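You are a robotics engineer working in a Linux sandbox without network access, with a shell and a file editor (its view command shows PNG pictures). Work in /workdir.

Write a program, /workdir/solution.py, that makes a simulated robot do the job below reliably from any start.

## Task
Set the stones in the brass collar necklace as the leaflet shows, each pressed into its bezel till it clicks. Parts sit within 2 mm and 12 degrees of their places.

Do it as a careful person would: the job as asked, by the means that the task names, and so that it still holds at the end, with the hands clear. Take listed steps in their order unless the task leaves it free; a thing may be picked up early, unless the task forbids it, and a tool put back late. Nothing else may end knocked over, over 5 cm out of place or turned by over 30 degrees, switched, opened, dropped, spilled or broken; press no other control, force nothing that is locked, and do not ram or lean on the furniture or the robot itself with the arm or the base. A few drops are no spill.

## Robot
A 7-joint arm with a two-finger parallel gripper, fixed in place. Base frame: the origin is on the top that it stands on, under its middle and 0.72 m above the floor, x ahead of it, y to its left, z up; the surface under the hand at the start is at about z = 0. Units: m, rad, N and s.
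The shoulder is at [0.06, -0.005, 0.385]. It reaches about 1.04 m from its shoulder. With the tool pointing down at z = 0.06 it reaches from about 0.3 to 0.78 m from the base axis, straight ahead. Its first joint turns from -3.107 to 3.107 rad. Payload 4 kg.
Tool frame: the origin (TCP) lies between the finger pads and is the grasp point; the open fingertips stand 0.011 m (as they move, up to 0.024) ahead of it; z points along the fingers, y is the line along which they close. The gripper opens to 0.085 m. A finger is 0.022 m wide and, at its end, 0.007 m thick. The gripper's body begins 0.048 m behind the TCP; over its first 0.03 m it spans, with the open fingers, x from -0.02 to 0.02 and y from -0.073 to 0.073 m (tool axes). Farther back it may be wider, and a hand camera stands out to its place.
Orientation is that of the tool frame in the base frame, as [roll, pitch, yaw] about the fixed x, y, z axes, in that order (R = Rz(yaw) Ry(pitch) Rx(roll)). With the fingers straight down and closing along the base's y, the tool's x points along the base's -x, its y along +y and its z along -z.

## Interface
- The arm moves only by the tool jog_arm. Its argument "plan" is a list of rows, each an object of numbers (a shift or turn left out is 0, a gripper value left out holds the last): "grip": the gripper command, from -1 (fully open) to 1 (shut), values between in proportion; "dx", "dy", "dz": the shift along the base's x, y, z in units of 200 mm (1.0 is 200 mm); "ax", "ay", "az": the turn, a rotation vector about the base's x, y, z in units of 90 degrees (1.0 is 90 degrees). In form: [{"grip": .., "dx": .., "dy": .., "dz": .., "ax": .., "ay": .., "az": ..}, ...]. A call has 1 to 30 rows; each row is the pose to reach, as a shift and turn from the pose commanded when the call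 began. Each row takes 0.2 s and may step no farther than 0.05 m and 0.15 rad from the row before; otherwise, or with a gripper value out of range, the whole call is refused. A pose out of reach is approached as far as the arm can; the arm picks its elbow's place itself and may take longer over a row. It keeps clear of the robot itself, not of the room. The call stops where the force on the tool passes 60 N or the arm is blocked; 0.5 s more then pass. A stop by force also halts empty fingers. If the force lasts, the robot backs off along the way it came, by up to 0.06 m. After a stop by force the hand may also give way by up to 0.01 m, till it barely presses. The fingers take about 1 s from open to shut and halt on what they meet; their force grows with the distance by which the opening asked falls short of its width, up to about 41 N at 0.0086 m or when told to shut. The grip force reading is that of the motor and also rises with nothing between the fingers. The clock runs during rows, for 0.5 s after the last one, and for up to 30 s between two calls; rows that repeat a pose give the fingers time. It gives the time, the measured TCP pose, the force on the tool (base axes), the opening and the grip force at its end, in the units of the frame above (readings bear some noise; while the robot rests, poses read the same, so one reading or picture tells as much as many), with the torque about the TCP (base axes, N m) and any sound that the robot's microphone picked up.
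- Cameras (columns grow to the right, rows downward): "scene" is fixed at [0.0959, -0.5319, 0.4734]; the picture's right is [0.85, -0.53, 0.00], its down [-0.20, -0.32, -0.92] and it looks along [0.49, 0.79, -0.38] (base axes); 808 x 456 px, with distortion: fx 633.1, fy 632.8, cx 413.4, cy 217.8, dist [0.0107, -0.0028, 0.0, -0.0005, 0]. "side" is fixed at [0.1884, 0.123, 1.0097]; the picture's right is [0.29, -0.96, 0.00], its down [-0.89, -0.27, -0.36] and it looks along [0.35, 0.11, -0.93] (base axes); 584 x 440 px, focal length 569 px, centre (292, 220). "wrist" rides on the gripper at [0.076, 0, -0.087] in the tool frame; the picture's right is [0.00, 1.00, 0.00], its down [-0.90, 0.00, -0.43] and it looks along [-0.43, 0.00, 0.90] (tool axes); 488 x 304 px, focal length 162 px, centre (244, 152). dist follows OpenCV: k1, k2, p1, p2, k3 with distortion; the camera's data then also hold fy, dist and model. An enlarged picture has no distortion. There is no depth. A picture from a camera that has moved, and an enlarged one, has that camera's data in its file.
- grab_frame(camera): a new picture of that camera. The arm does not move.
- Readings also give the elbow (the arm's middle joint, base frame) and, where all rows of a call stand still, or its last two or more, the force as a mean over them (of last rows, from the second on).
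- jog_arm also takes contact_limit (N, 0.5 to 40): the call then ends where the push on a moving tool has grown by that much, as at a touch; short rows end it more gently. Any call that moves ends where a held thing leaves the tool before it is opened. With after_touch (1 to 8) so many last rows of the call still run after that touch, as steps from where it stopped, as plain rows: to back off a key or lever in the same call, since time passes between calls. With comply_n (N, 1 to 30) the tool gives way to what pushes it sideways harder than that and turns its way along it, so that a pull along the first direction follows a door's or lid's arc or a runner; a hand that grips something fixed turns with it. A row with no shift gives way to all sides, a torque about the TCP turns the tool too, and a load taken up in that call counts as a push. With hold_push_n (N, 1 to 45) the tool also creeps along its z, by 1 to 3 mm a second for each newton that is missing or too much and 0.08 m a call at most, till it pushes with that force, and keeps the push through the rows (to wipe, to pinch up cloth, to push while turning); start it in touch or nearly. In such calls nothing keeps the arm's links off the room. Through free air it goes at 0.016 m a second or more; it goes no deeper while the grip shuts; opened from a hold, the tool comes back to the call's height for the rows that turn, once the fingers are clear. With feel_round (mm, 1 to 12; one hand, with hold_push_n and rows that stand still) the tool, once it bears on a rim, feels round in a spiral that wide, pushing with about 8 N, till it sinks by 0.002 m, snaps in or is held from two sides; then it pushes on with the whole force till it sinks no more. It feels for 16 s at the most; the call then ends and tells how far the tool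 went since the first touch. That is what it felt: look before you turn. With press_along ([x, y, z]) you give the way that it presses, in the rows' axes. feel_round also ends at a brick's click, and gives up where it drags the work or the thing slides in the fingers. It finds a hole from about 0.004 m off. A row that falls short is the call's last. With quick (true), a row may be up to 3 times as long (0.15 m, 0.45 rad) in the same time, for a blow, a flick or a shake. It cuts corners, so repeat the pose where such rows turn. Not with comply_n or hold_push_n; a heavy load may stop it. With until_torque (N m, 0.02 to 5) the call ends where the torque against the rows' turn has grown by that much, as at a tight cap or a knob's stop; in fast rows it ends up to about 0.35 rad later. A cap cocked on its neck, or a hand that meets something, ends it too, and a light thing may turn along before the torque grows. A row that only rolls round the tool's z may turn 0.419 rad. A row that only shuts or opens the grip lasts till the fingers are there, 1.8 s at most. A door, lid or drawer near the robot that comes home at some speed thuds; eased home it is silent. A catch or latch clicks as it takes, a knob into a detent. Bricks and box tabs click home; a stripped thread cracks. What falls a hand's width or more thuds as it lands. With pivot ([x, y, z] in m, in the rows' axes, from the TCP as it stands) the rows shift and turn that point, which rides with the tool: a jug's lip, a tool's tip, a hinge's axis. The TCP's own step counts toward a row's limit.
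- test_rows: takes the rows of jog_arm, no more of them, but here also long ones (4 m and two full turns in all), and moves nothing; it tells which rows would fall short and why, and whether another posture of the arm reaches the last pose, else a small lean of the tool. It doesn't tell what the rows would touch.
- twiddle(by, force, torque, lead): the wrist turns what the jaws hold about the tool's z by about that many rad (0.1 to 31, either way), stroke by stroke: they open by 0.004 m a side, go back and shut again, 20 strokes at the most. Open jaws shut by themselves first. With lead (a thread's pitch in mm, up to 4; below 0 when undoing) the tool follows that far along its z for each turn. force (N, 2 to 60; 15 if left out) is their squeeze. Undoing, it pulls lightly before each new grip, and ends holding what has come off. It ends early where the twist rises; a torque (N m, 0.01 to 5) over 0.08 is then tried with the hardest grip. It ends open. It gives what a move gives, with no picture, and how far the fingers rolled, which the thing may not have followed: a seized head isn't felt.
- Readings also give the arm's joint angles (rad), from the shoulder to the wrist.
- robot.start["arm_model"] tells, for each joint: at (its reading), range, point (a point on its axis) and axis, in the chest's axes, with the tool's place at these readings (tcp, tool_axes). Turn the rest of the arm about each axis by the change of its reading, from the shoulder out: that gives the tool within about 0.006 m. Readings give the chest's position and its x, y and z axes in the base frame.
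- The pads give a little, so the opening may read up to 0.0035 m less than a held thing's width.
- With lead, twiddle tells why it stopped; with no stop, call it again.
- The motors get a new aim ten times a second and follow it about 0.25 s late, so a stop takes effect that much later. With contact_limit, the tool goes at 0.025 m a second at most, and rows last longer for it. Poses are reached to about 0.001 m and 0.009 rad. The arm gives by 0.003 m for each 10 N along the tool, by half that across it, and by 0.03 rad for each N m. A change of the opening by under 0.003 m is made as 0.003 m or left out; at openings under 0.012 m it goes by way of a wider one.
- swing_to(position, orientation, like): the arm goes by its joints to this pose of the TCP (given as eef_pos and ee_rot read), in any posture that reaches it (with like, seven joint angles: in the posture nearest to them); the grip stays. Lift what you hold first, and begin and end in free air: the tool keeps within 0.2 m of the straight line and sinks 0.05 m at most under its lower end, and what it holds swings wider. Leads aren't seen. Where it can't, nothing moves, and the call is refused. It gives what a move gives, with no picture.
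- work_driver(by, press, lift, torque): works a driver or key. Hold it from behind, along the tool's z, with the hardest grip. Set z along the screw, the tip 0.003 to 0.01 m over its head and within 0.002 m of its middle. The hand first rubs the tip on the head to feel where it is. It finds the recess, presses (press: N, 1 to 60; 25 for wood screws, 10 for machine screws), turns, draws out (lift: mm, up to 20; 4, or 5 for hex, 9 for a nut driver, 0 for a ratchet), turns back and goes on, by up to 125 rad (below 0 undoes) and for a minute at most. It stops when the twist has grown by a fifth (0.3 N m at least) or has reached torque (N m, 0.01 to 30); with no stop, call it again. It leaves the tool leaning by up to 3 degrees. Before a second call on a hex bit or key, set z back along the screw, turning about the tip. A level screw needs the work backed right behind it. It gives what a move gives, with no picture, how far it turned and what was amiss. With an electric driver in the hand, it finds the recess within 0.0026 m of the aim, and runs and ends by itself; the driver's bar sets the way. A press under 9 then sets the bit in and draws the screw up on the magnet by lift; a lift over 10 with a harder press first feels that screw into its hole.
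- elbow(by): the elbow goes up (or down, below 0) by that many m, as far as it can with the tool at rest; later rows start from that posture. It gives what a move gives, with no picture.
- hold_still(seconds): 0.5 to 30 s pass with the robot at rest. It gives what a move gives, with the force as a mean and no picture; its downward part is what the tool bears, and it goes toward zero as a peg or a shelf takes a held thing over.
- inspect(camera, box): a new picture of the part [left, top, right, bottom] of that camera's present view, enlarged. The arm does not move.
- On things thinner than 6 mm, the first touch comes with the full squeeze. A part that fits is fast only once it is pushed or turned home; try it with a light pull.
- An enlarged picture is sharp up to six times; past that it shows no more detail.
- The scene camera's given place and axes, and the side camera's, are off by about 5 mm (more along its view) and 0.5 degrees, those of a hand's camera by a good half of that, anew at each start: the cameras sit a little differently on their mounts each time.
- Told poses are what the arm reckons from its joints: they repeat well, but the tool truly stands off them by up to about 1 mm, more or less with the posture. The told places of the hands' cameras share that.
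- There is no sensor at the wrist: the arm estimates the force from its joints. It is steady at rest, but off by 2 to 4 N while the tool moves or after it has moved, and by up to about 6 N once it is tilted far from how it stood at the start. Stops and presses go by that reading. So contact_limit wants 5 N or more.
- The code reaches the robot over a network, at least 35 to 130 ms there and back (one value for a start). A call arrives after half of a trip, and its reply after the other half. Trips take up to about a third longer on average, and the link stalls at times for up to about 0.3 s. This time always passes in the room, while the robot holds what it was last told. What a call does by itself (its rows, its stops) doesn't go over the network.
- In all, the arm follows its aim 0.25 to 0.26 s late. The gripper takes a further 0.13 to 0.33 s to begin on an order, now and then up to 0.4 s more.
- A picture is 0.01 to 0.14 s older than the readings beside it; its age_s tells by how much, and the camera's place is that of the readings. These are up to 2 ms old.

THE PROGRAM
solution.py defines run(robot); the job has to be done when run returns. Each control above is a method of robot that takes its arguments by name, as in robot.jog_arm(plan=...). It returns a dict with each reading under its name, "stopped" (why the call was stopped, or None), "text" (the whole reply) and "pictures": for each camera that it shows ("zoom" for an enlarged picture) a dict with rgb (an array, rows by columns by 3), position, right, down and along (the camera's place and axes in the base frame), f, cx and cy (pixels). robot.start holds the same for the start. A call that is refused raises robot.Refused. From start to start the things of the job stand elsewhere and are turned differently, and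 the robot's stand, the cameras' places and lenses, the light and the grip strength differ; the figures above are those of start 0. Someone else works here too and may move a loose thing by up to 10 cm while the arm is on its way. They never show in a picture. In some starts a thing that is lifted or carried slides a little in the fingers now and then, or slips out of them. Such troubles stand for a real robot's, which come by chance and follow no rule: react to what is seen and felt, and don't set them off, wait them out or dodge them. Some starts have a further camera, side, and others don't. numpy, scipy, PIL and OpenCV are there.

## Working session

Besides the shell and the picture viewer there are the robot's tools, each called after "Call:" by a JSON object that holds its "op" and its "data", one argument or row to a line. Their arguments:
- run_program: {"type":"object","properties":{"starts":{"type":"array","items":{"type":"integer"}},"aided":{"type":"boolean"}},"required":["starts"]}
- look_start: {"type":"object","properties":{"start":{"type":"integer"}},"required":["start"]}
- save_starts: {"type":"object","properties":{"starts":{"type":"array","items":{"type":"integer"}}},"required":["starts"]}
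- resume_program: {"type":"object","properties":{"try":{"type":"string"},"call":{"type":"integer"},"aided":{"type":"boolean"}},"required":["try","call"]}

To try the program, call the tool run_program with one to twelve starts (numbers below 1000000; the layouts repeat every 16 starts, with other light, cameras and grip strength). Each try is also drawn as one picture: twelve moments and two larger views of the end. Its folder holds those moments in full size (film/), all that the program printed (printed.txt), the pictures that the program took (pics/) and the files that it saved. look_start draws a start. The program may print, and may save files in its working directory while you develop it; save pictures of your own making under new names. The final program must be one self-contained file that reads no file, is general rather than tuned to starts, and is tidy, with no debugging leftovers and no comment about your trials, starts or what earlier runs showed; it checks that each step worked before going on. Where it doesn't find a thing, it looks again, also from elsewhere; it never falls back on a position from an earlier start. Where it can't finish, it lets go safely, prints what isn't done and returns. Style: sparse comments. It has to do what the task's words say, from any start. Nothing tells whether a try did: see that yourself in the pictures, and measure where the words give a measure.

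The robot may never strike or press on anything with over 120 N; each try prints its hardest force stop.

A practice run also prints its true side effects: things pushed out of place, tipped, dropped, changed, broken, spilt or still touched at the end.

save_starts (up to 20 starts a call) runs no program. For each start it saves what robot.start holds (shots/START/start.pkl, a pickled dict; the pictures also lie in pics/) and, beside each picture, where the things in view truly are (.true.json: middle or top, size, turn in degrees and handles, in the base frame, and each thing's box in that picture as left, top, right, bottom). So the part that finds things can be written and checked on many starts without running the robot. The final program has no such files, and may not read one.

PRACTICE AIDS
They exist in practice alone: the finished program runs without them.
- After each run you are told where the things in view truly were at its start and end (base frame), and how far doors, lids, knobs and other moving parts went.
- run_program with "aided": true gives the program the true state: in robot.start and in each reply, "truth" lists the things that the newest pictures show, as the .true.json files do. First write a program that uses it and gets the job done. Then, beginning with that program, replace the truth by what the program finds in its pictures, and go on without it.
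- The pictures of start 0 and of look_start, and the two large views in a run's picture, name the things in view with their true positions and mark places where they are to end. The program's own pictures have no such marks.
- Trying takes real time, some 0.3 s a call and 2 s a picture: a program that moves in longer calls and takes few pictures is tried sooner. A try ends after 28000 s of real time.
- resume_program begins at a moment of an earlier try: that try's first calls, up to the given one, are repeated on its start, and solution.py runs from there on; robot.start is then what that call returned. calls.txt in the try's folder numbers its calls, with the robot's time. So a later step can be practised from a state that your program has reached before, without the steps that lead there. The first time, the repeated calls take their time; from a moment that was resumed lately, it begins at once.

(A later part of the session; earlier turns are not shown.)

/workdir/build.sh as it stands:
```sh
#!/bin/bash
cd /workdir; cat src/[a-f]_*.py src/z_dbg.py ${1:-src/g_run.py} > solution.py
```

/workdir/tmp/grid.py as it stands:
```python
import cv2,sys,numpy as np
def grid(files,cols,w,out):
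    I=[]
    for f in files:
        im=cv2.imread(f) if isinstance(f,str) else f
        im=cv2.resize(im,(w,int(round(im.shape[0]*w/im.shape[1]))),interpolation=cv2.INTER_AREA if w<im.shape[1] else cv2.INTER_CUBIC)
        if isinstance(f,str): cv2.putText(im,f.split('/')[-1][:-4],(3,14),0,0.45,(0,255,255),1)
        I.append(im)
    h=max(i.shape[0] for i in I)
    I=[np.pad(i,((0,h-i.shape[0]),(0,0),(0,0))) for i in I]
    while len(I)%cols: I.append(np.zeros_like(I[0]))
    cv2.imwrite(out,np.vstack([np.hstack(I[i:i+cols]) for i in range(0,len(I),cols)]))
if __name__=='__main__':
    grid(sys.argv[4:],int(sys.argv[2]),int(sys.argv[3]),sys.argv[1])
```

```bash
cd /workdir; cat src/f_set.py src/g_run.py src/z_dbg.py
```

```text
class Setter(Bench):
    """Picks the stones up and presses them into their bezels."""

    # Planning

    def set_options(self, bezel, yaw):
        """(cost, heading) for setting a stone held at that yaw from the hand's heading."""
        seat = bezel.pose(self.collar)
        count = SYMMETRY[bezel.shape] or 24
        opening = stone_width(bezel.shape, yaw) + 5 * MM
        obstacles = self.obstacles(bezel)
        obstacles = obstacles[np.linalg.norm(obstacles - seat[:3], axis=1) < 0.06]
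        options = []
        for heading in seat[3] - yaw + np.arange(count) * 2 * np.pi / count:
            pose = Pose(seat[:3] + UP * (SEAT + BITE + TIP), heading)
            if self.allowed(pose) and self.allowed(self.top_pose(seat[:3], heading)):
                room = finger_clearance(pose, opening, obstacles) if len(obstacles) else 1.0
                options.append((np.log1p(max(0, 4 - room / MM) ** 2 / 8) + self.arm.strain(pose), pose))
        return options

    def turning(self, start, goal):
        return abs(self.arm.twist(goal) - self.arm.twist(start))

    def square_grasps(self, stone, bezel):
        """(cost, grasp) for taking a stone straight to its bezel."""
        for yaw in grip_yaws(stone.shape):
            grasp = square_grasp(stone, stone.pose[3] - yaw)
            onward = [(0, grasp.pose)] if stone.shape == "round" else self.set_options(bezel, yaw)
            if onward and self.allowed(self.top_pose(stone.pose[:3], grasp.pose.heading)):
                yield min(cost + 0.2 * self.turning(grasp.pose, goal) for cost, goal in onward), grasp

    def free_grasps(self, stone):
        """(cost, grasp) for taking a stone to where it can be stood up and taken squarely."""
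        axis = stone.axis
        floor = self.ground(stone.middle, fingers=True)
        start = np.arctan2(axis[1], axis[0]) if abs(axis[2]) < 0.95 else stone.pose[3]
        for heading in start + np.arange(24) * np.pi / 12:
            _, width, skew = pad_contacts(stone, heading)
            slope = abs(axis @ direction(heading + np.pi / 2))
            for pitch in (0, 0.15, -0.15, 0.3, -0.3, 0.45, -0.45, 0.6, -0.6, 0.75, -0.75, 0.95) if slope < 0.55 else ():
                end_pitch, tilt = righting(stone, heading, pitch)
                grasp, poor = free_grasp(stone, heading, pitch, end_pitch, floor)
                # A stone that is left on its side stands best on its broad side, so it is held by its ends.
                unsteady = (0.03 - width if tilt == np.pi / 2 else width - 0.013) * 0.6 / MM
                yield 6 + 6 * tilt + 8 * skew + 12 * slope + 2 * abs(pitch) + poor + unsteady, grasp

    def plan_grasp(self, stone, bezel):
        obstacles = self.obstacles(stone)
        obstacles = obstacles[np.argsort(np.linalg.norm(obstacles - stone.middle, axis=1))[:1500]]
        options = list(self.free_grasps(stone))
        if stone.upright and not self.on_plate(stone.middle):
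            options += self.square_grasps(stone, bezel)
        failed = np.array(self.misses_at(stone))
        least, best = np.inf, None
        for cost, grasp in sorted(options, key=lambda option: option[0]):
            if cost > least:
                break
            pose = grasp.pose
            if self.allowed(pose, grasp.opening) and self.allowed(pose.backed_to(self.cruise), grasp.opening):
                cost += 0.2 * self.turning(self.arm.pose, pose) + self.arm.strain(pose)
                cost += 0.4 * max(0, 15 - room_clearance(pose, self.tray, grasp.opening) / MM)
                cost += 3 * np.sum(abs(np.sin(failed - pose.heading)) < 0.2) * (len(failed) > 1)
                for spare in (10, 5):
                    room = finger_clearance(pose, grasp.width + spare * MM, obstacles)
                    total = cost + 3 * max(0, 3 - room / MM) + 0.1 * (10 - spare)
                    if total < least:
                        least, best = total, replace(grasp, opening=grasp.width + spare * MM)
        return best

    # Picking

    def look_down(self, stone, bezel):
        """Views the stone from above; gives it as found there and the camera's place, or None."""
        arm = self.arm
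        for _ in range(3):
            grasp = self.plan_grasp(stone, bezel) if stone.upright else None
            point = stone.pose[:3]
            heading = grasp.pose.heading if grasp else arm.pose.heading
            pose = self.top_pose(point, heading)
            if not (self.allowed(pose) and grasp):
                pose = self.viewpoint(point, 0.16, heading)
            arm.set_opening(grasp.opening if grasp else 0.03, now=False)
            if pose is None or not self.travel(pose):
                trace("  no top view")  #dbg
                return None
            view = arm.zoom(ring(stone.middle, 0.04))
            self.note_stones(view, point, 0.05)
            found = [other for other in self.stones if other.colour == stone.colour
                     and np.linalg.norm((other.pose - stone.pose)[:2]) < 0.04]
            if not found:
                trace("  gone from the top view")  #dbg
                return None
            seen = min(found, key=lambda other: np.linalg.norm(other.pose[:3] - point))
            seen.pose, edges = fine_stone(view, seen, seen.pose)
            if seen.shape == "round":
                seen.pose[3] = stone.pose[3]
            seen.upright &= edges > 0.7
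            stone = seen
            trace("  top", local(self.tray, stone.pose[:3]) * 1e3, round(np.degrees(wrap(stone.pose[3] - self.tray[3])), 1), "edges", edges, stone.upright)  #dbg
            again = grasp and stone.upright and self.plan_grasp(stone, bezel)
            if np.linalg.norm(stone.pose[:3] - point) < 0.008 and not (again and abs(wrap(again.pose.heading - heading)) > 0.3):
                break
        return stone, view

    def examine(self, stone, top):
        """Finds how a stray stone lies by viewing it from all round; False if that is not made out."""
        arm = self.arm
        bearing = np.arctan2(*(stone.middle - arm.shoulder)[1::-1])
        turns = np.array([-1.9, 0, 1.9]) + 0.35 * np.sin(2 * len(self.misses_at(stone)))
        views = [top]
        for turn in turns[::1 if arm.twist(arm.pose) < 0 else -1]:
            pose = self.viewpoint(stone.middle, 0.16, bearing + turn, slant=1.0)
            if pose is not None and self.travel(pose):
                views.append(arm.zoom(ring(stone.middle, 0.026)))
        self.seen = views  #dbg
        if len(views) < 3:
            return False
        ground = self.ground(stone.middle)
        first = fit_lean(views, stone.colour, stone.middle, ground - 0.5 * MM)
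        cost, axes, middle = min(first, fit_lean(views, stone.colour, first[2], ground - 0.5 * MM), key=lambda fit: fit[0])
        yaw = np.arctan2(axes[1, 0] - axes[0, 1], axes[0, 0] + axes[1, 1])
        stone.upright = axes[2, 2] > np.cos(0.25)
        stone.lean = np.eye(3) if stone.upright else rot_z(-yaw) @ axes
        level = middle[2] + ((body(stone.shape) - UP * STONE_HEIGHT / 2) @ stone.lean[2]).min()
        if abs(level - ground) < 1.5 * MM:
            level = ground
        stone.pose, edges = fine_stone(top, stone, np.r_[middle[:2], level, yaw])
        trace("  examined", len(views), "cost", cost, "tilt", np.degrees(np.arccos(min(1, axes[2, 2]))), "level", (level - self.felt) * 1e3, "edges", edges, "at", local(self.tray, stone.pose[:3]) * 1e3)  #dbg
        return cost < 1.6

    def look_ahead(self, stone, top):
        """Finds the stone again from over it, and its height; False if it is not as it was thought to be."""
        view = self.arm.zoom(ring(stone.middle, 0.024))
        slopes = view.slopes(likeness(view.rgb, stone.colour), view.scale(stone.middle) * 0.8 * MM)
        points = silhouette(view, stone.leaned(), stone.pose)
        pose, response = fit_outline(view, slopes, falling, stone.pose, points, (5 * MM, 5 * MM, 0, 0, 0), 13)
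        if response.mean() < (0.1 if stone.colour == "white" else 0.25):
            trace("  gone from the slant view", response.mean())  #dbg
            return False
        pose, edges = fine_stone(view, stone, pose)
        lift = stone.middle - stone.pose[:3]
        point, miss = triangulate((top.p, stone.middle), (view.p, pose[:3] + lift), stone.middle[2], 3 * MM)
        shift = point - stone.middle
        trace("  slant", shift * 1e3, "z", (point[2] - 0.006 - self.felt) * 1e3, "miss", miss * 1e3, "yaw", np.degrees(pose[3] - stone.pose[3]), "edges", edges, "con", response.mean())  #dbg
        if miss > 2.5 * MM or abs(shift[2]) > (1.7 if stone.upright else 3) * MM or edges < 0.5:
            return False
        stone.pose = stone.pose + np.r_[shift * (1, 1, 0.5), 0]
        return True

    def held_pose(self):
        arm = self.arm
        return np.r_[arm.p + arm.R @ self.load.foot, arm.pose.heading + self.load.yaw]

    def holding(self):
        if self.load and self.arm.empty:
            trace("  LOST", self.arm.width, local(self.tray, self.arm.p) * 1e3, self.arm.state["stopped"])  #dbg
            self.load = None
        return self.load is not None

    def see_held(self, view):
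        """How far the held stone is seen from where it was thought to be, in the tool frame, and its turn."""
        expected = self.held_pose()
        pose, edges = fine_stone(view, Stone(self.load.colour, expected), expected, 2 * MM)
        return (pose - expected)[:3] @ self.arm.R, pose[3] - expected[3], edges

    def pick(self, stone, bezel):
        arm = self.arm
        sighting = self.look_down(stone, bezel)
        if sighting is None:
            self.stones = [other for other in self.stones if other is not stone]
            self.misses.append((stone.pose[:3], np.nan))
            return False
        stone, top = sighting
        grasp = (stone.upright or self.examine(stone, top)) and self.plan_grasp(stone, bezel)
        if not grasp: trace("  no grasp")  #dbg
        if grasp and self.approach(stone, grasp, top) and self.take(stone, grasp):
            return True
        stone.upright = False
        self.misses.append((stone.pose[:3], grasp.pose.heading if grasp else np.nan))
        return False

    def approach(self, stone, grasp, top):
        self.arm.set_opening(grasp.opening, now=False)
        before = stone.pose
        over = grasp.pose.backed_to(max(grasp.pose.p[2] + 0.016, self.cruise - 0.008))
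        if not self.travel(over) or not self.look_ahead(stone, top):
            return False
        grasp.pose = grasp.pose.shifted((stone.pose - before)[:3])
        return True

    def take(self, stone, grasp):
        arm = self.arm
        trace("  grasp", "twist", round(np.degrees(arm.twist(grasp.pose))), "pitch", grasp.pose.pitch, grasp.end_pitch, "opening", grasp.opening, "direct", grasp.direct, "foot", grasp.foot * 1e3)  #dbg
        arm.move(grasp.pose.backed_to(arm.p[2]))
        arm.move(grasp.pose, stride=0.005, contact_limit=10)
        arm.rest()
        if np.linalg.norm(arm.p - grasp.pose.p) > 2.5 * MM:
            trace("  descent stopped", (arm.p - grasp.pose.p) * 1e3, arm.state["force"])  #dbg
            arm.move(grasp.pose.backed_to(self.cruise), stride=0.015)
            return False
        arm.set_opening(0.0)
        foot = (grasp.pose.p + grasp.pose.R @ grasp.foot - arm.p) @ arm.R * [1, 0, 1]
        trace("  closed", arm.width * 1e3, "of", grasp.width * 1e3, "foot", foot * 1e3, "F", arm.state["grasp_force"])  #dbg
        self.stones.remove(stone)
        fits = abs(arm.width - grasp.width) < 1.5 * MM
        self.load = Load(stone.colour, foot, wrap(stone.pose[3] - arm.pose.heading), grasp.end_pitch,
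                         stone.upright and fits, grasp.direct and fits)
        arm.move(grasp.pose.backed_to(self.cruise), stride=0.015)
        if self.holding() and self.load.true:
            shift, turn, edges = self.see_held(arm.zoom(ring(self.held_pose()[:3] + UP * 0.006, 0.02)))
            trace("  held", shift * 1e3, round(np.degrees(turn), 1), "edges", edges)  #dbg
            self.load.true = np.linalg.norm(shift) < 1.2 * MM and abs(turn) < 0.15 and edges > 0.5
            self.load.foot += shift / 2
        return self.holding()

    # Putting down

    def pose_for(self, foot, heading):
        """The pose that has the held stone's foot at that point."""
        return Pose(foot - hand_axes(heading, self.load.pitch) @ self.load.foot, heading, self.load.pitch)

    def let_go(self, spare):
        arm = self.arm
        arm.set_opening(arm.width + spare)
        self.load = None
        arm.move(arm.pose.backed_to(arm.p[2] + 0.018), stride=0.01)

    def put_down(self):
        """Stands the held stone on the felt, turned so that it can be taken squarely."""
        arm, load = self.arm, self.load
        obstacles = self.obstacles()
        options = []
        for x, y in ((0, 0.035), (0.025, 0.06), (-0.025, 0.06), (0.14, 0.06), (-0.14, 0.06), (0.125, 0.015), (-0.125, 0.015)):
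            spot = place(self.tray, [x, y, 0])[0]
            room = np.linalg.norm((obstacles - spot)[:, :2], axis=1).min()
            for turn in np.arange(24) * np.pi / 12:
                pose = self.pose_for(spot, self.collar[3] + turn - load.yaw)
                if self.allowed(pose) and self.allowed(pose.backed_to(self.cruise), margin=0.01):
                    unaligned = abs(np.sin(turn)) * (load.shape in ("oval", "drop"))
                    cost = 200 * max(0, 0.03 - room) + 5 * abs(x) + unaligned + 0.2 * self.turning(arm.pose, pose) + arm.strain(pose)
                    # A stone that is left on its side has to be taken with the hand leaning the other way.
                    onward = Pose(spot + UP * 0.028, pose.heading, -0.75 * np.sign(pose.pitch))
                    if abs(pose.pitch) > 0.3 and not all(self.allowed(p, margin=0.012) for p in (onward, onward.backed_to(self.cruise))):
                        cost += 10
                    options.append((cost, pose))
        if not options:
            raise GiveUp("there is no room to put a stone down")
        pose = min(options, key=lambda option: option[0])[1]
        if not self.travel(pose.backed_to(pose.p[2] + 0.012)) or not self.holding():
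            return
        arm.move(pose.shifted(UP * 6 * MM))
        arm.move(pose.shifted(-UP * 5 * MM), stride=0.002, contact_limit=6)
        trace("  put down", (arm.p - pose.p) * 1e3, arm.state["force"], arm.state["stopped"])  #dbg
        if self.holding():
            stood = self.held_pose()
            stood[2] = self.felt
            self.stones.append(Stone(load.colour, stood, upright=load.upright))
            self.let_go(10 * MM)

    # Setting

    def sight_bezel(self, bezel, points, reach):
        view = self.arm.zoom(points)
        found = find_bezels(view, self.collar, [bezel], reach)
        if not found:
            return view, None
        return view, (view.p, view.on_level(found[bezel], self.collar[2] + BEZEL_FLOOR))

    def aim(self, bezel, heading):
        """The bezel's floor, seen from above and from the side, with a last look at the held stone."""
        arm = self.arm
        floor = bezel.pose(self.collar)[:3] + UP * BEZEL_FLOOR
        if not self.travel(self.top_pose(floor, heading)) or not self.holding():
            return None
        view, top = self.sight_bezel(bezel, ring(floor, 0.023), 3 * MM)
        if top is None:
            trace("  bezel not seen from the top")  #dbg
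            self.refind_collar()
            return None
        trace("  collar shift", (top[1] - floor) * 1e3)  #dbg
        self.collar = self.collar + np.r_[(top[1] - floor)[:2], 0, 0]
        floor = top[1]
        length = stone_width(bezel.shape, self.load.yaw + np.pi / 2)
        foot = floor - direction(heading) * (length - 3 * MM) + UP * 0.015
        if not arm.move(self.pose_for(foot, heading).at_height(self.cruise), self.pose_for(foot, heading)) or not self.holding():
            return None
        view, slant = self.sight_bezel(bezel, np.vstack([ring(floor, length / 2 + 0.004), ring(foot + UP * 0.008, length / 2 + 0.006)]), 2 * MM)
        if slant is None or not self.holding():
            trace("  bezel not seen aslant")  #dbg
            return None
        shift, turn, edges = self.see_held(view)
        point, miss = triangulate(top, slant, floor[2], 1 * MM)
        trace("  aim", (point - floor) * 1e3, "miss", miss * 1e3, "held", shift * 1e3, round(np.degrees(turn), 1), "edges", edges)  #dbg
        if np.linalg.norm(shift) > 1 * MM or edges < 0.5:
            self.load.true = False
            return None
        return point if miss < 1 * MM else None

    def land(self, floor, heading):
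        """Lowers the stone with a light push and, if it goes in past the rim, presses it; False if it doesn't."""
        arm = self.arm
        felt = self.felt
        over = self.pose_for(np.r_[floor[:2], felt + RIM + 1.5 * MM], heading)
        if not (arm.move(over.at_height(arm.p[2])) and arm.settle(over, 0.45 * MM) and self.holding()):
            return False
        arm.aim_p = np.r_[arm.aim_p[:2], over.p[2]]
        unloaded, snaps = arm.force, arm.snaps
        for depth in (2.5, 2.0):
            if not arm.nudge(-UP * depth * MM, stride=0.001) or not self.holding():
                return False
            foot = self.held_pose()[:3]
            trace("   land", (foot - np.r_[floor[:2], felt]) * 1e3, "F", arm.force - unloaded)  #dbg
        if self.held_pose()[2] - felt > RIM - 0.7 * MM:
            return False
        if arm.snaps == snaps:
            self.press(felt + RIM + TIP - 0.3 * MM, 27, unloaded)
        return True

    def press(self, lowest, limit, unloaded):
        """Pushes straight down bit by bit till the snap is heard, then takes the load off."""
        arm = self.arm
        snaps = arm.snaps
        for _ in range(12):
            sideways = (arm.force - unloaded) * [1, 1, 0]
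            arm.nudge(np.clip(sideways * 0.15 * MM, -0.7 * MM, 0.7 * MM) - UP * 2 * MM, stride=0.001)
            trace("   press", (arm.p[2] - self.felt) * 1e3, np.round(arm.force - unloaded, 1).tolist(), arm.snaps, (arm.aim_p - arm.p) * 1e3)  #dbg
            if arm.snaps > snaps or arm.force[2] - unloaded[2] > limit or arm.p[2] < lowest or arm.state["stopped"]:
                break
        depth = arm.p[2]
        arm.nudge(arm.p - UP * 0.5 * MM - arm.aim_p, stride=0.003)
        return depth

    def press_from_top(self, bezel, heading):
        """Presses a stone that lies in its bezel home with the shut fingers."""
        arm = self.arm
        top = bezel.pose(self.collar)[:3] + UP * (SEAT + STONE_HEIGHT + TIP_SHUT)
        arm.set_opening(0.0)
        arm.move(Pose(top + UP * 7 * MM, heading))
        unloaded = arm.force
        arm.move(Pose(top, heading), stride=0.001, contact_limit=6)
        trace("  top press from", (arm.p - top) * 1e3)  #dbg
        depth = self.press(top[2] - 3 * MM, 38, unloaded) if arm.p[2] < top[2] + 2.6 * MM else np.inf
        arm.move(Pose(top + UP * 0.012, heading))
        return depth - top[2]

    def insert(self, bezel):
        arm = self.arm
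        snaps = arm.snaps
        for attempt in range(5):
            options = self.set_options(bezel, self.load.yaw)
            if not options or not self.load.true:
                return
            heading = min(options, key=lambda option: option[0] + 0.2 * self.turning(arm.pose, option[1]))[1].heading
            floor = self.aim(bezel, heading)
            if floor is not None and self.land(floor, heading):
                break
            if not self.holding():
                return
            arm.move(arm.pose.at_height(max(arm.p[2], self.cruise)), stride=0.01)
        else:
            return
        stone = Stone(bezel.colour, self.held_pose())
        self.let_go(5 * MM)
        sunk = arm.snaps > snaps or self.press_from_top(bezel, heading) < -1.2 * MM
        bezel.done = arm.snaps > snaps
        bezel.filled = sunk or bezel.done
        if not bezel.filled:
            self.stones.append(stone)

    def fill(self, bezel):
        arm = self.arm
        near = None
        for attempt in range(12):
            if not self.holding():
                stone = self.locate(bezel.colour, bezel.pose(self.collar)[:3] if near is None else near)
                if stone is None:
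                    return
                trace(round(arm.state["clock"]), "PICK", bezel.colour, bezel.at[:2] * 1e3, "attempt", attempt)  #dbg
                near = stone.pose[:3]
                if not self.pick(stone, bezel):
                    continue
            if self.load.true:
                self.insert(bezel)
            if self.holding():
                self.put_down()
            if bezel.filled:
                trace("  DONE" if bezel.done else "  FILLED WITHOUT SNAP")  #dbg
                return
            near = arm.p

    def refind_collar(self):
        if not self.sight_collar(0.13):
            raise GiveUp("the collar was lost from sight")

    def check(self):
        """Views the collar; a bezel that shows no stone of its colour counts as empty again."""
        self.arm.set_opening(0.03, now=False)
        pose = self.viewpoint(self.collar_middle(), 0.2)
        if pose is None or not self.travel(pose):
            raise GiveUp("the collar could not be viewed")
        view = self.arm.zoom(np.vstack([ring(bezel.pose(self.collar)[:3] + UP * 0.01, 0.018) for bezel in self.bezels]))
        for bezel in self.bezels:
            face = place(bezel.pose(self.collar), np.vstack([outline(bezel.shape)[0] * k for k in (0.3, 0.6)]) + UP * 0.01)
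            if bezel.filled and view.sees(face).all() and not self.arm.hidden(view, face.mean(0)):
                alike = sample(likeness(view.rgb, bezel.colour), view.project(face)).mean()
                trace("  check", bezel.colour, bezel.filled, alike)  #dbg
                if alike < 0.1:
                    bezel.filled = bezel.done = False

    def do_step(self, step):
        bezels = [bezel for bezel in self.bezels if bezel.step <= step]
        for _ in range(3):
            for bezel in bezels:
                if not bezel.filled:
                    self.fill(bezel)
            if self.holding():
                self.put_down()
            self.check()
            if all(bezel.filled for bezel in bezels):
                return
        raise GiveUp("a step of the leaflet could not be finished")

    def withdraw(self):
        arm = self.arm
        if self.holding():
            self.put_down()
        arm.move(arm.pose.backed_to(0.1), stride=0.015)
        if self.tray is not None:
            self.travel(self.viewpoint(self.collar_middle(), 0.32) or arm.pose)


def run(robot):
    job = Setter(robot)
    try:
        job.find_collar()
        job.touch_felt()
        job.calibrate()
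        job.survey()
        for step in range(len(LEAFLET)):
            job.do_step(step)
    except (GiveUp, robot.Refused) as trouble:
        print("Stopped:", trouble)
    try:
        job.withdraw()
    except (GiveUp, robot.Refused) as trouble:
        print("The hand could not be withdrawn:", trouble)
    for bezel in job.bezels:
        if not bezel.done:
            state = "was not heard to click" if bezel.filled else "is not set"
            print(f"Not done: the {bezel.colour} {bezel.shape} stone at {bezel.at[0] / MM:+.0f} mm {state}.")
    print(f"{sum(bezel.done for bezel in job.bezels)} of {len(job.bezels)} stones clicked home.")


import pickle, time
np.set_printoptions(precision=2, suppress=True, linewidth=200)
_log = open("log.txt", "w")
def trace(*a):
    print(*[round(float(x), 4) if isinstance(x, (float, np.floating)) else x for x in a], file=_log, flush=True)
```

```bash
cd /workdir; cat src/x7.py tmp/ev.py tmp/pr.py tmp/ex.py tmp/ed.py tmp/story.py tmp/pics.py
```

```text
class Clumsy(Setter):
    rng = None
    dropped = set()
    data = []
    chance = 1.0

    def truth(self, colour, p):
        T = self.arm.robot.grab_frame(camera="wrist").get("truth")
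        T = T["things"] if isinstance(T, dict) else T
        T = [t for t in T or [] if t["name"].startswith(colour)]
        return min(T, key=lambda t: np.linalg.norm(np.array(t["centre"])[:2] - p[:2]), default=None)

    def examine(self, stone, top):
        middle, ground = stone.middle, self.ground(stone.middle)
        ok = super().examine(stone, top)
        t = self.truth(stone.colour, middle)
        if t:
            trace("  TRUE tilt", t["tilt"], "z", np.array(t["foot_top_z"]) * 1e3 - self.felt * 1e3, "off", (stone.pose[:2] - t["centre"][:2]) * 1e3, "plate", self.on_plate(middle))
            self.data.append((stone.colour, [v.picture for v in self.seen], self.arm.mount, middle, ground, t, self.felt, self.on_plate(middle)))
            pickle.dump(self.data, open("leans.pkl", "wb"))
        return ok

    def insert(self, bezel):
        arm, rng = self.arm, self.rng
        if bezel not in self.dropped and rng.random() < self.chance:
            self.dropped.add(bezel)
            goal = bezel.pose(self.collar)[:3]
            for _ in range(50):
                k = min(1, rng.uniform(0.1, 1.3))
                p = arm.p + k * (goal - arm.p) + np.r_[rng.normal(0, 0.003, 2), 0]
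                pose = Pose(np.r_[p[:2], self.cruise - (0.008 if k == 1 else 0)], arm.pose.heading + rng.uniform(-0.5, 0.5), rng.uniform(-0.6, 0.6))
                if self.allowed(pose, margin=0.015) and arm.bend(pose) > 0.15 and self.travel(pose):
                    way = (goal - arm.p) * [1, 1, 0]
                    way = way / (np.linalg.norm(way) + 1e-9) * rng.uniform(0, 0.06) * (k < 0.9)
                    if not self.allowed(pose.shifted(way)): way *= 0
                    arm.set_opening(0.03, now=False)
                    arm.send([(arm.aim_p + way * f, arm.aim_R) for f in (0.0, 0.25, 0.5, 0.75, 1)])
                    arm.set_opening(0.0)
                    trace("  INJECTED DROP at", local(self.tray, pose.p) * 1e3, pose.pitch)
                    self.holding()
                    return
        super().insert(bezel)


def run(robot):
    job = Clumsy(robot)
    job.rng = np.random.default_rng(int(abs(robot.start["eef_pos"][0]) * 1e5))
    try:
        job.find_collar(); job.touch_felt(); job.calibrate(); job.survey()
        for step in range(len(LEAFLET)):
            try:
                job.do_step(step)
            except GiveUp as trouble:
                print("Stopped:", trouble)
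                job.bezels = [b for b in job.bezels if b.filled or b.step > step]
    except GiveUp as trouble:
        print("Stopped:", trouble)
    job.withdraw()
    print(sum(bezel.done for bezel in job.bezels), "done")
exec(open('/workdir/tmp/ex.py').read().split("if __name__")[0])
def trace(*a): pass
DATA=[]
for r in sorted(glob.glob('/workdir/runs/*/leans.pkl')):
    seen=[]
    for d in pickle.load(open(r,'rb')):
        key=(d[0],tuple(d[5]['centre']),d[5]['tilt'])
        if seen.count(key)<2 and np.linalg.norm(d[3][:2]-d[5]['centre'][:2])<0.008 and len(d[1])>=3: DATA.append(d)
        seen.append(key)
def tilt(R): return np.degrees(np.arccos(np.clip(R[2,2],-1,1)))
def sheet(idx,fits,name='g.png',size=200):
    rows=[]
    for i in idx:
        colour,pics,mount,m,ground,t,felt,plate=DATA[i]
        c,R,mid=fits[i][:3]
        pts=(body(SHAPE[colour])-UP*0.006)@R.T
        row=[]
        for p in pics:
            v=View(p,mount)
            row.append(tile(v,m,[(trace_outline(v,colour,m),(0,255,0)),(v.project(silhouette(v,pts,np.r_[mid,0])+mid)[::2],(255,255,0))],size))
        row+=[np.zeros_like(row[0])]*(4-len(row)); im=np.hstack(row)
        cv2.putText(im,'%d: true %d fit %.0f c %.2f'%(i,t['tilt'],tilt(R),c),(3,14),0,0.5,(0,255,255)); rows.append(im)
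    if len(rows)%2: rows.append(np.zeros_like(rows[0]))
    cv2.imwrite(name,np.vstack([np.hstack(rows[i:i+2]) for i in range(0,len(rows),2)]))
def one(i):
    colour,pics,mount,m,ground,t,felt,plate=DATA[i]
    return fit_lean([View(p,mount) for p in pics],colour,m,ground-0.0005)
if __name__=='__main__':
    from multiprocessing import Pool
    fits=Pool(os.cpu_count()).map(one,range(len(DATA)))
    bad=[i for i,f in enumerate(fits) if abs(tilt(f[1])-DATA[i][5]['tilt'])>20]
    print(os.cpu_count(),len(DATA),len(bad),[(i,DATA[i][0],DATA[i][5]['tilt'],round(tilt(fits[i][1])),round(float(fits[i][0]),2),'p'*int(DATA[i][7])) for i in bad])
    pickle.dump(fits,open('fits.pkl','wb'))
    sheet(bad[:12],fits)
exec(open('/workdir/tmp/ev.py').read().split("if __name__")[0])
fits=pickle.load(open('fits.pkl','rb'))
ims=[]
for i,d in enumerate(DATA):
    colour,pics,mount,m,ground,t,felt,plate=d
    c,R,mid=fits[i]
    if t['tilt']==90 and abs(tilt(R)-90)<8 and not plate and c<0.6:
        v=View(pics[0],mount)
        a=R[:,2]; yaw=np.arctan2(a[1],a[0])-np.pi/2
        plan=Plan(np.r_[mid,yaw],(-0.015,0.015),(-0.009,0.009),0.03/400)
        im=plan.draw(v,v.rgb)[::-1,:,::-1].astype(np.uint8).copy()
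        pts=(body(SHAPE[colour])-UP*0.006)@R.T
        s=silhouette(v,pts,np.r_[mid,0],90)+mid
        q=np.array([local(np.r_[mid,yaw],v.on_level(u,mid[2])) for u in v.project(s)])
        dots(im,np.c_[(q[:,0]+0.015),(0.009-q[:,1])]/(0.03/400),1,(255,255,0),1)
        cv2.putText(im,str(i),(3,14),0,0.5,(0,255,255))
        ims.append((colour,im[:240,:400]))
sel=[]
for c in ('red','white','teal','blue','orange','green'): sel+=[im for k,im in ims if k==c][:4 if c in('red','white') else 2]
sel+=[np.zeros_like(sel[0])]*(-len(sel)%4)
cv2.imwrite('g.png',np.vstack([np.hstack(sel[i:i+4]) for i in range(0,len(sel),4)]))
# ex.py run colour x y(local mm) pic1 pic2 ...: draws the traced outlines and the fit
exec(open('/workdir/tmp/lib.py').read())
def setting(run):
    L=open(run+'/log.txt').read()
    m=re.search(r'mount \[(.*?)\] collar \[(.*?)\]',L)
    return np.array(m[1].split(),float)/1e3,np.array(m[2].split(),float)/1e3
def tile(v,m,sets,size=300,span=0.04):
    k=size/(v.scale(m)*span); im=canvas(v,k)
    for uv,col in sets: dots(im,uv,k,col,1)
    c=(v.project(m)*k).astype(int); h=size//2
    return cv2.copyMakeBorder(im,h,h,h,h,0)[c[1]:c[1]+size,c[0]:c[0]+size]
def show(run,colour,xy,pics,ground):
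    mount,collar=setting(run)
    views=[View(load(f'{run}/pics/{p}_zoom.png'),mount) for p in pics]
    m=place(collar,[xy[0]/1e3,xy[1]/1e3,ground+0.006])[0]
    c,R,mid=fit_lean(views,colour,m,collar[2]+ground-0.0005)
    print(c,np.degrees(np.arccos(min(1,R[2,2]))),local(collar,mid)*1e3)
    pts=(body(SHAPE[colour])-UP*0.006)@R.T
    return np.hstack([tile(v,m,[(trace_outline(v,colour,m),(0,255,0)),(v.project(silhouette(v,pts,np.r_[mid,0])+mid),(255,255,0))]) for v in views])
if __name__=='__main__':
    r='/workdir/runs/023_start2'
    cv2.imwrite('g.png',np.vstack([show(r,'red',(65.3,5.1),p,0.0024) for p in eval(sys.argv[1])]))
def sub(f,a,b):
    s=open(f).read(); assert a in s,(f,a); open(f,'w').write(s.replace(a,b,1))
def cut(f,a,b,new=''):
    s=open(f).read(); i=s.index(a); j=s.index(b,i) if b else len(s); open(f,'w').write(s[:i]+new+s[j:])
M='/workdir/src/a_model.py'; V='/workdir/src/b_vision.py'; A='/workdir/src/c_arm.py'; D='/workdir/src/d_room.py'; J='/workdir/src/e_job.py'; F='/workdir/src/f_set.py'; G='/workdir/src/g_run.py'; Z='/workdir/src/z_dbg.py'
import sys,re
# one line per bezel: the sequence of events
for d in sys.argv[1:]:
    print('=====',d)
    cur=None; out=''
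    for l in open(d+'/log.txt'):
        l=re.sub(r'\s+',' ',l.strip()); w=l.split()
        if ' PICK ' in l:
            key=re.search(r'PICK (.*) attempt',l)[1]
            if key!=cur:
                if out: print(out)
                cur=key; out=f'{w[0]} {key}:'
            out+=' |'
        elif l.startswith('INJECTED'): out+=' DROP(%s)'%','.join(str(round(float(x))) for x in re.search(r'\[(.*)\]',l)[1].split()[:2])
        elif l.startswith('examined'): out+=' ex%.0f'%float(w[5].replace('nan','180'))+('!' if float(w[3])>1.6 else '')
        elif l.startswith('TRUE'): out+='/%s%s'%(w[2],'p' if w[-1]=='True' else '')
        elif l.startswith('search'):
            m=re.search(r' s(\d+)$',out); out=out[:m.start()]+' s%d'%(int(m[1])+1) if m else out+' s1'
        elif l.startswith('grasp'): out+=' G' if 'direct True' in l else ' g(%.1f>%.1f)'%(float(w[4]),float(w[5]))
        elif l.startswith('closed') and abs(float(w[1])-float(w[3]))>1.5: out+=' w%s/%.0f'%(w[1],float(w[3]))
        elif l.startswith('slant'): last=l
        elif l.startswith('LOST') and not out.endswith(')'): out+=' LOST'
        else:
            for k,t in (('put down','pd'),('DONE','OK'),('FILLED','NOSNAP'),('no grasp','nog'),('descent','desc'),('gone from the top','gone'),('gone from the slant','gone2'),('UNWOUND','UNW'),('TRAVEL','TF'),('NO ROUTE','NR'),('top press','top'),('no top','notop'),('bezel not','nobez'),('missed','miss')):
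                if l.startswith(k): out+=' '+t
    print(out)
# pics.py run t0 t1 [cols width]: grid of the pictures taken between two clock times
import sys,glob,re,os,subprocess
d,t0,t1=sys.argv[1],float(sys.argv[2]),float(sys.argv[3])
calls=[l.split() for l in open(d+'/calls.txt') if re.search('inspect|grab',l)]
fs=sorted([f for f in glob.glob(d+'/pics/*.png') if not os.path.basename(f).startswith('000')],key=lambda f:int(os.path.basename(f).split('_')[0]))
sel=[(c,f) for c,f in zip(calls,fs) if t0<=float(c[1])<=t1]
print(len(calls),len(fs),[(c[0],c[1],os.path.basename(f)) for c,f in sel])
subprocess.run(['python3','/workdir/tmp/grid.py','/workdir/tmp/g.png',*(sys.argv[4:6] or ['3','520'])]+[f for c,f in sel])
```

View /workdir/start0/pics/000_side.png

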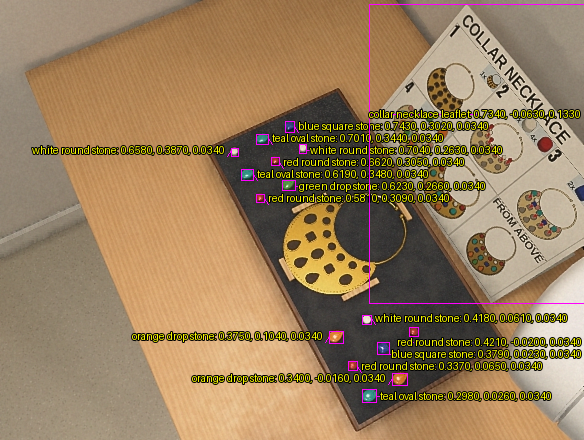

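```bash
cd /workdir; ./build.sh; cd tmp; sed -i '1s/.*/exec(open("\/workdir\/tmp\/ev.py").read().split("\\nif __name__")[0])/' pr.py; head -2 pr.py; cat lib.py; time python3 pr.py
```

```text
exec(open("/workdir/tmp/ev.py").read().split("\nif __name__")[0])
fits=pickle.load(open('fits.pkl','rb'))
import sys, json, glob, pickle, os
sys.path.insert(0,'/workdir/tmp')
import re
src=''.join(open(f).read() for f in sorted(glob.glob('/workdir/src/[a-f]_*.py')))
exec(src)
np.set_printoptions(precision=2, suppress=True, linewidth=200)
def trace(*a): print(*a)
from grid import grid
def load(path):
    d=json.load(open(path[:-4]+'.json')); d['rgb']=cv2.imread(path)[...,::-1].copy(); return d
def canvas(view,k=2):
    return cv2.resize(np.ascontiguousarray(view.rgb[...,::-1].astype(np.uint8)),None,fx=k,fy=k,interpolation=cv2.INTER_CUBIC)
def dots(im,uv,k=2,col=(0,255,0),r=1):
    for u in np.atleast_2d(uv): cv2.circle(im,tuple(int(round(x*k*16-8)) for x in u),int(r*16),col,-1,cv2.LINE_AA,4)
real	0m1.650s
user	0m1.133s
sys	0m0.461s
```

View /workdir/tmp/g.png

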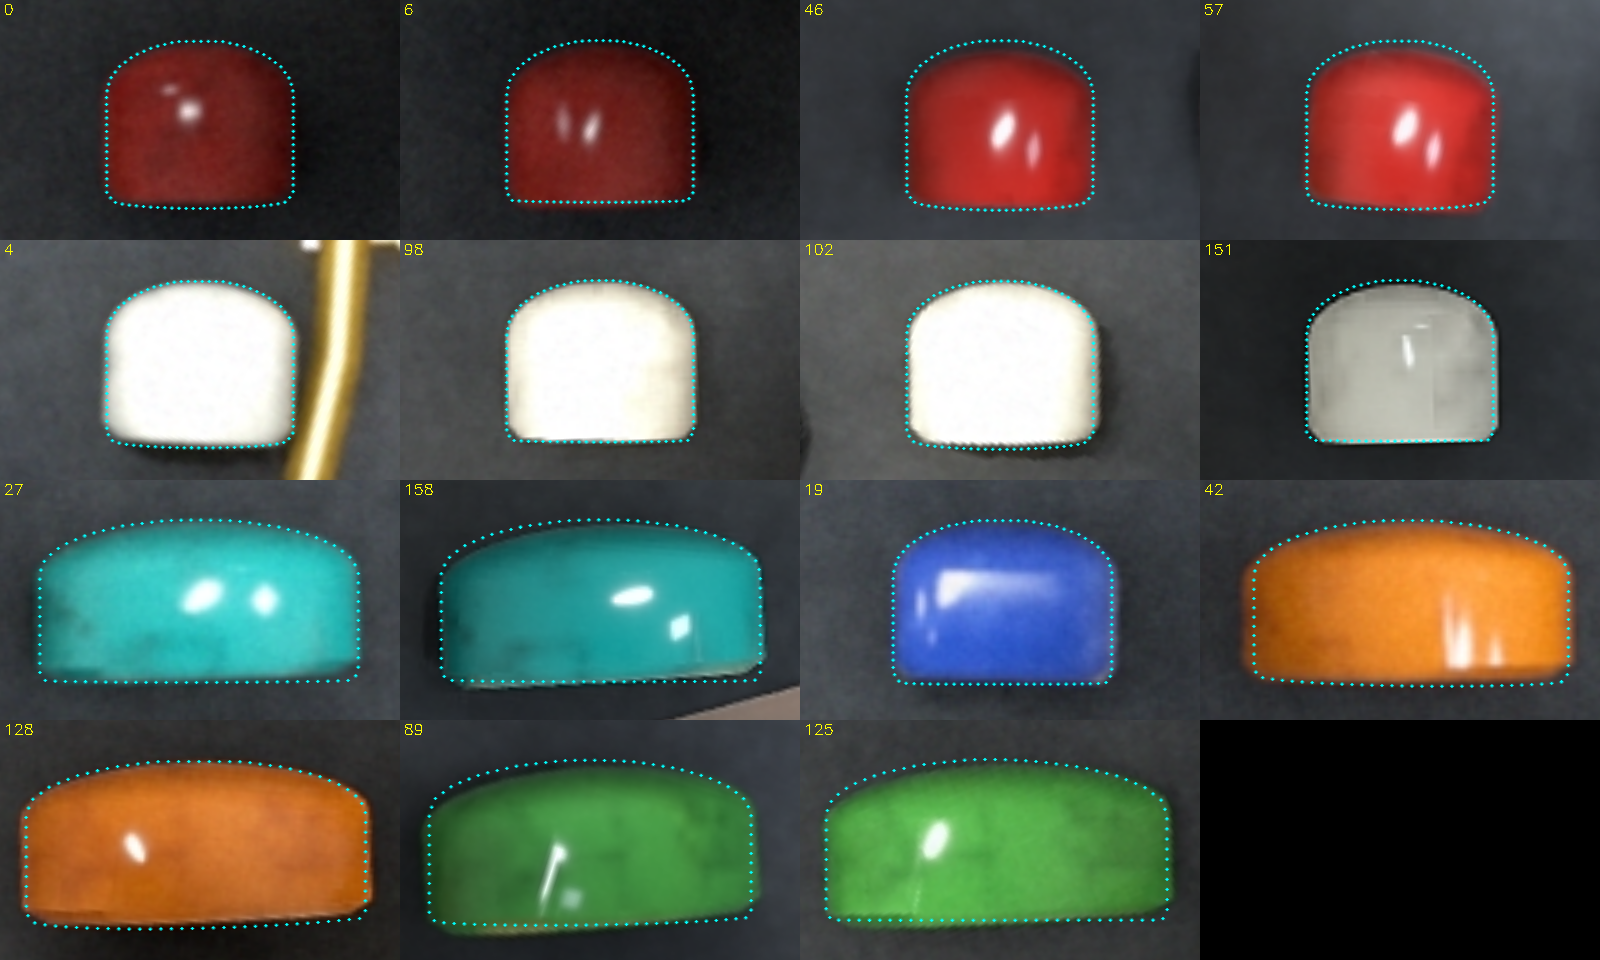

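```bash
cd /workdir/tmp; time python3 ev.py
```

```text
2 182 27 [(17, 'blue', 75, 97, 0.77, 'p'), (35, 'orange', 170, 11, 1.51, ''), (36, 'orange', 170, 14, 0.3, ''), (37, 'orange', 170, 13, 0.31, ''), (38, 'orange', 141, 11, 1.18, 'p'), (39, 'orange', 141, 11, 1.28, 'p'), (40, 'orange', 144, 19, 1.16, 'p'), (44, 'red', 164, 11, 0.56, 'p'), (47, 'red', 0, 177, 0.41, ''), (48, 'red', 164, 19, 0.42, ''), (51, 'red', 164, 11, 0.61, 'p'), (53, 'red', 90, 24, 0.47, ''), (62, 'red', 164, 21, 0.47, ''), (66, 'red', 131, 26, 0.65, ''), (79, 'teal', 0, 177, 0.62, 'p'), (83, 'orange', 0, 167, 0.65, ''), (91, 'orange', 49, 127, 1.13, 'p'), (106, 'red', 164, 16, 0.22, ''), (122, 'green', 170, 12, 0.27, ''), (131, 'red', 90, 11, 0.66, 'p'), (132, 'white', 90, 12, 0.41, 'p'), (134, 'red', 88, 10, 0.85, 'p'), (135, 'red', 131, 23, 0.37, ''), (153, 'red', 90, 12, 0.63, 'p'), (161, 'blue', 180, 6, 0.37, 'p'), (162, 'blue', 180, 6, 0.34, 'p'), (177, 'green', 62, 114, 0.8, 'p')]
real	0m26.863s
user	0m43.673s
sys	0m1.059s
```

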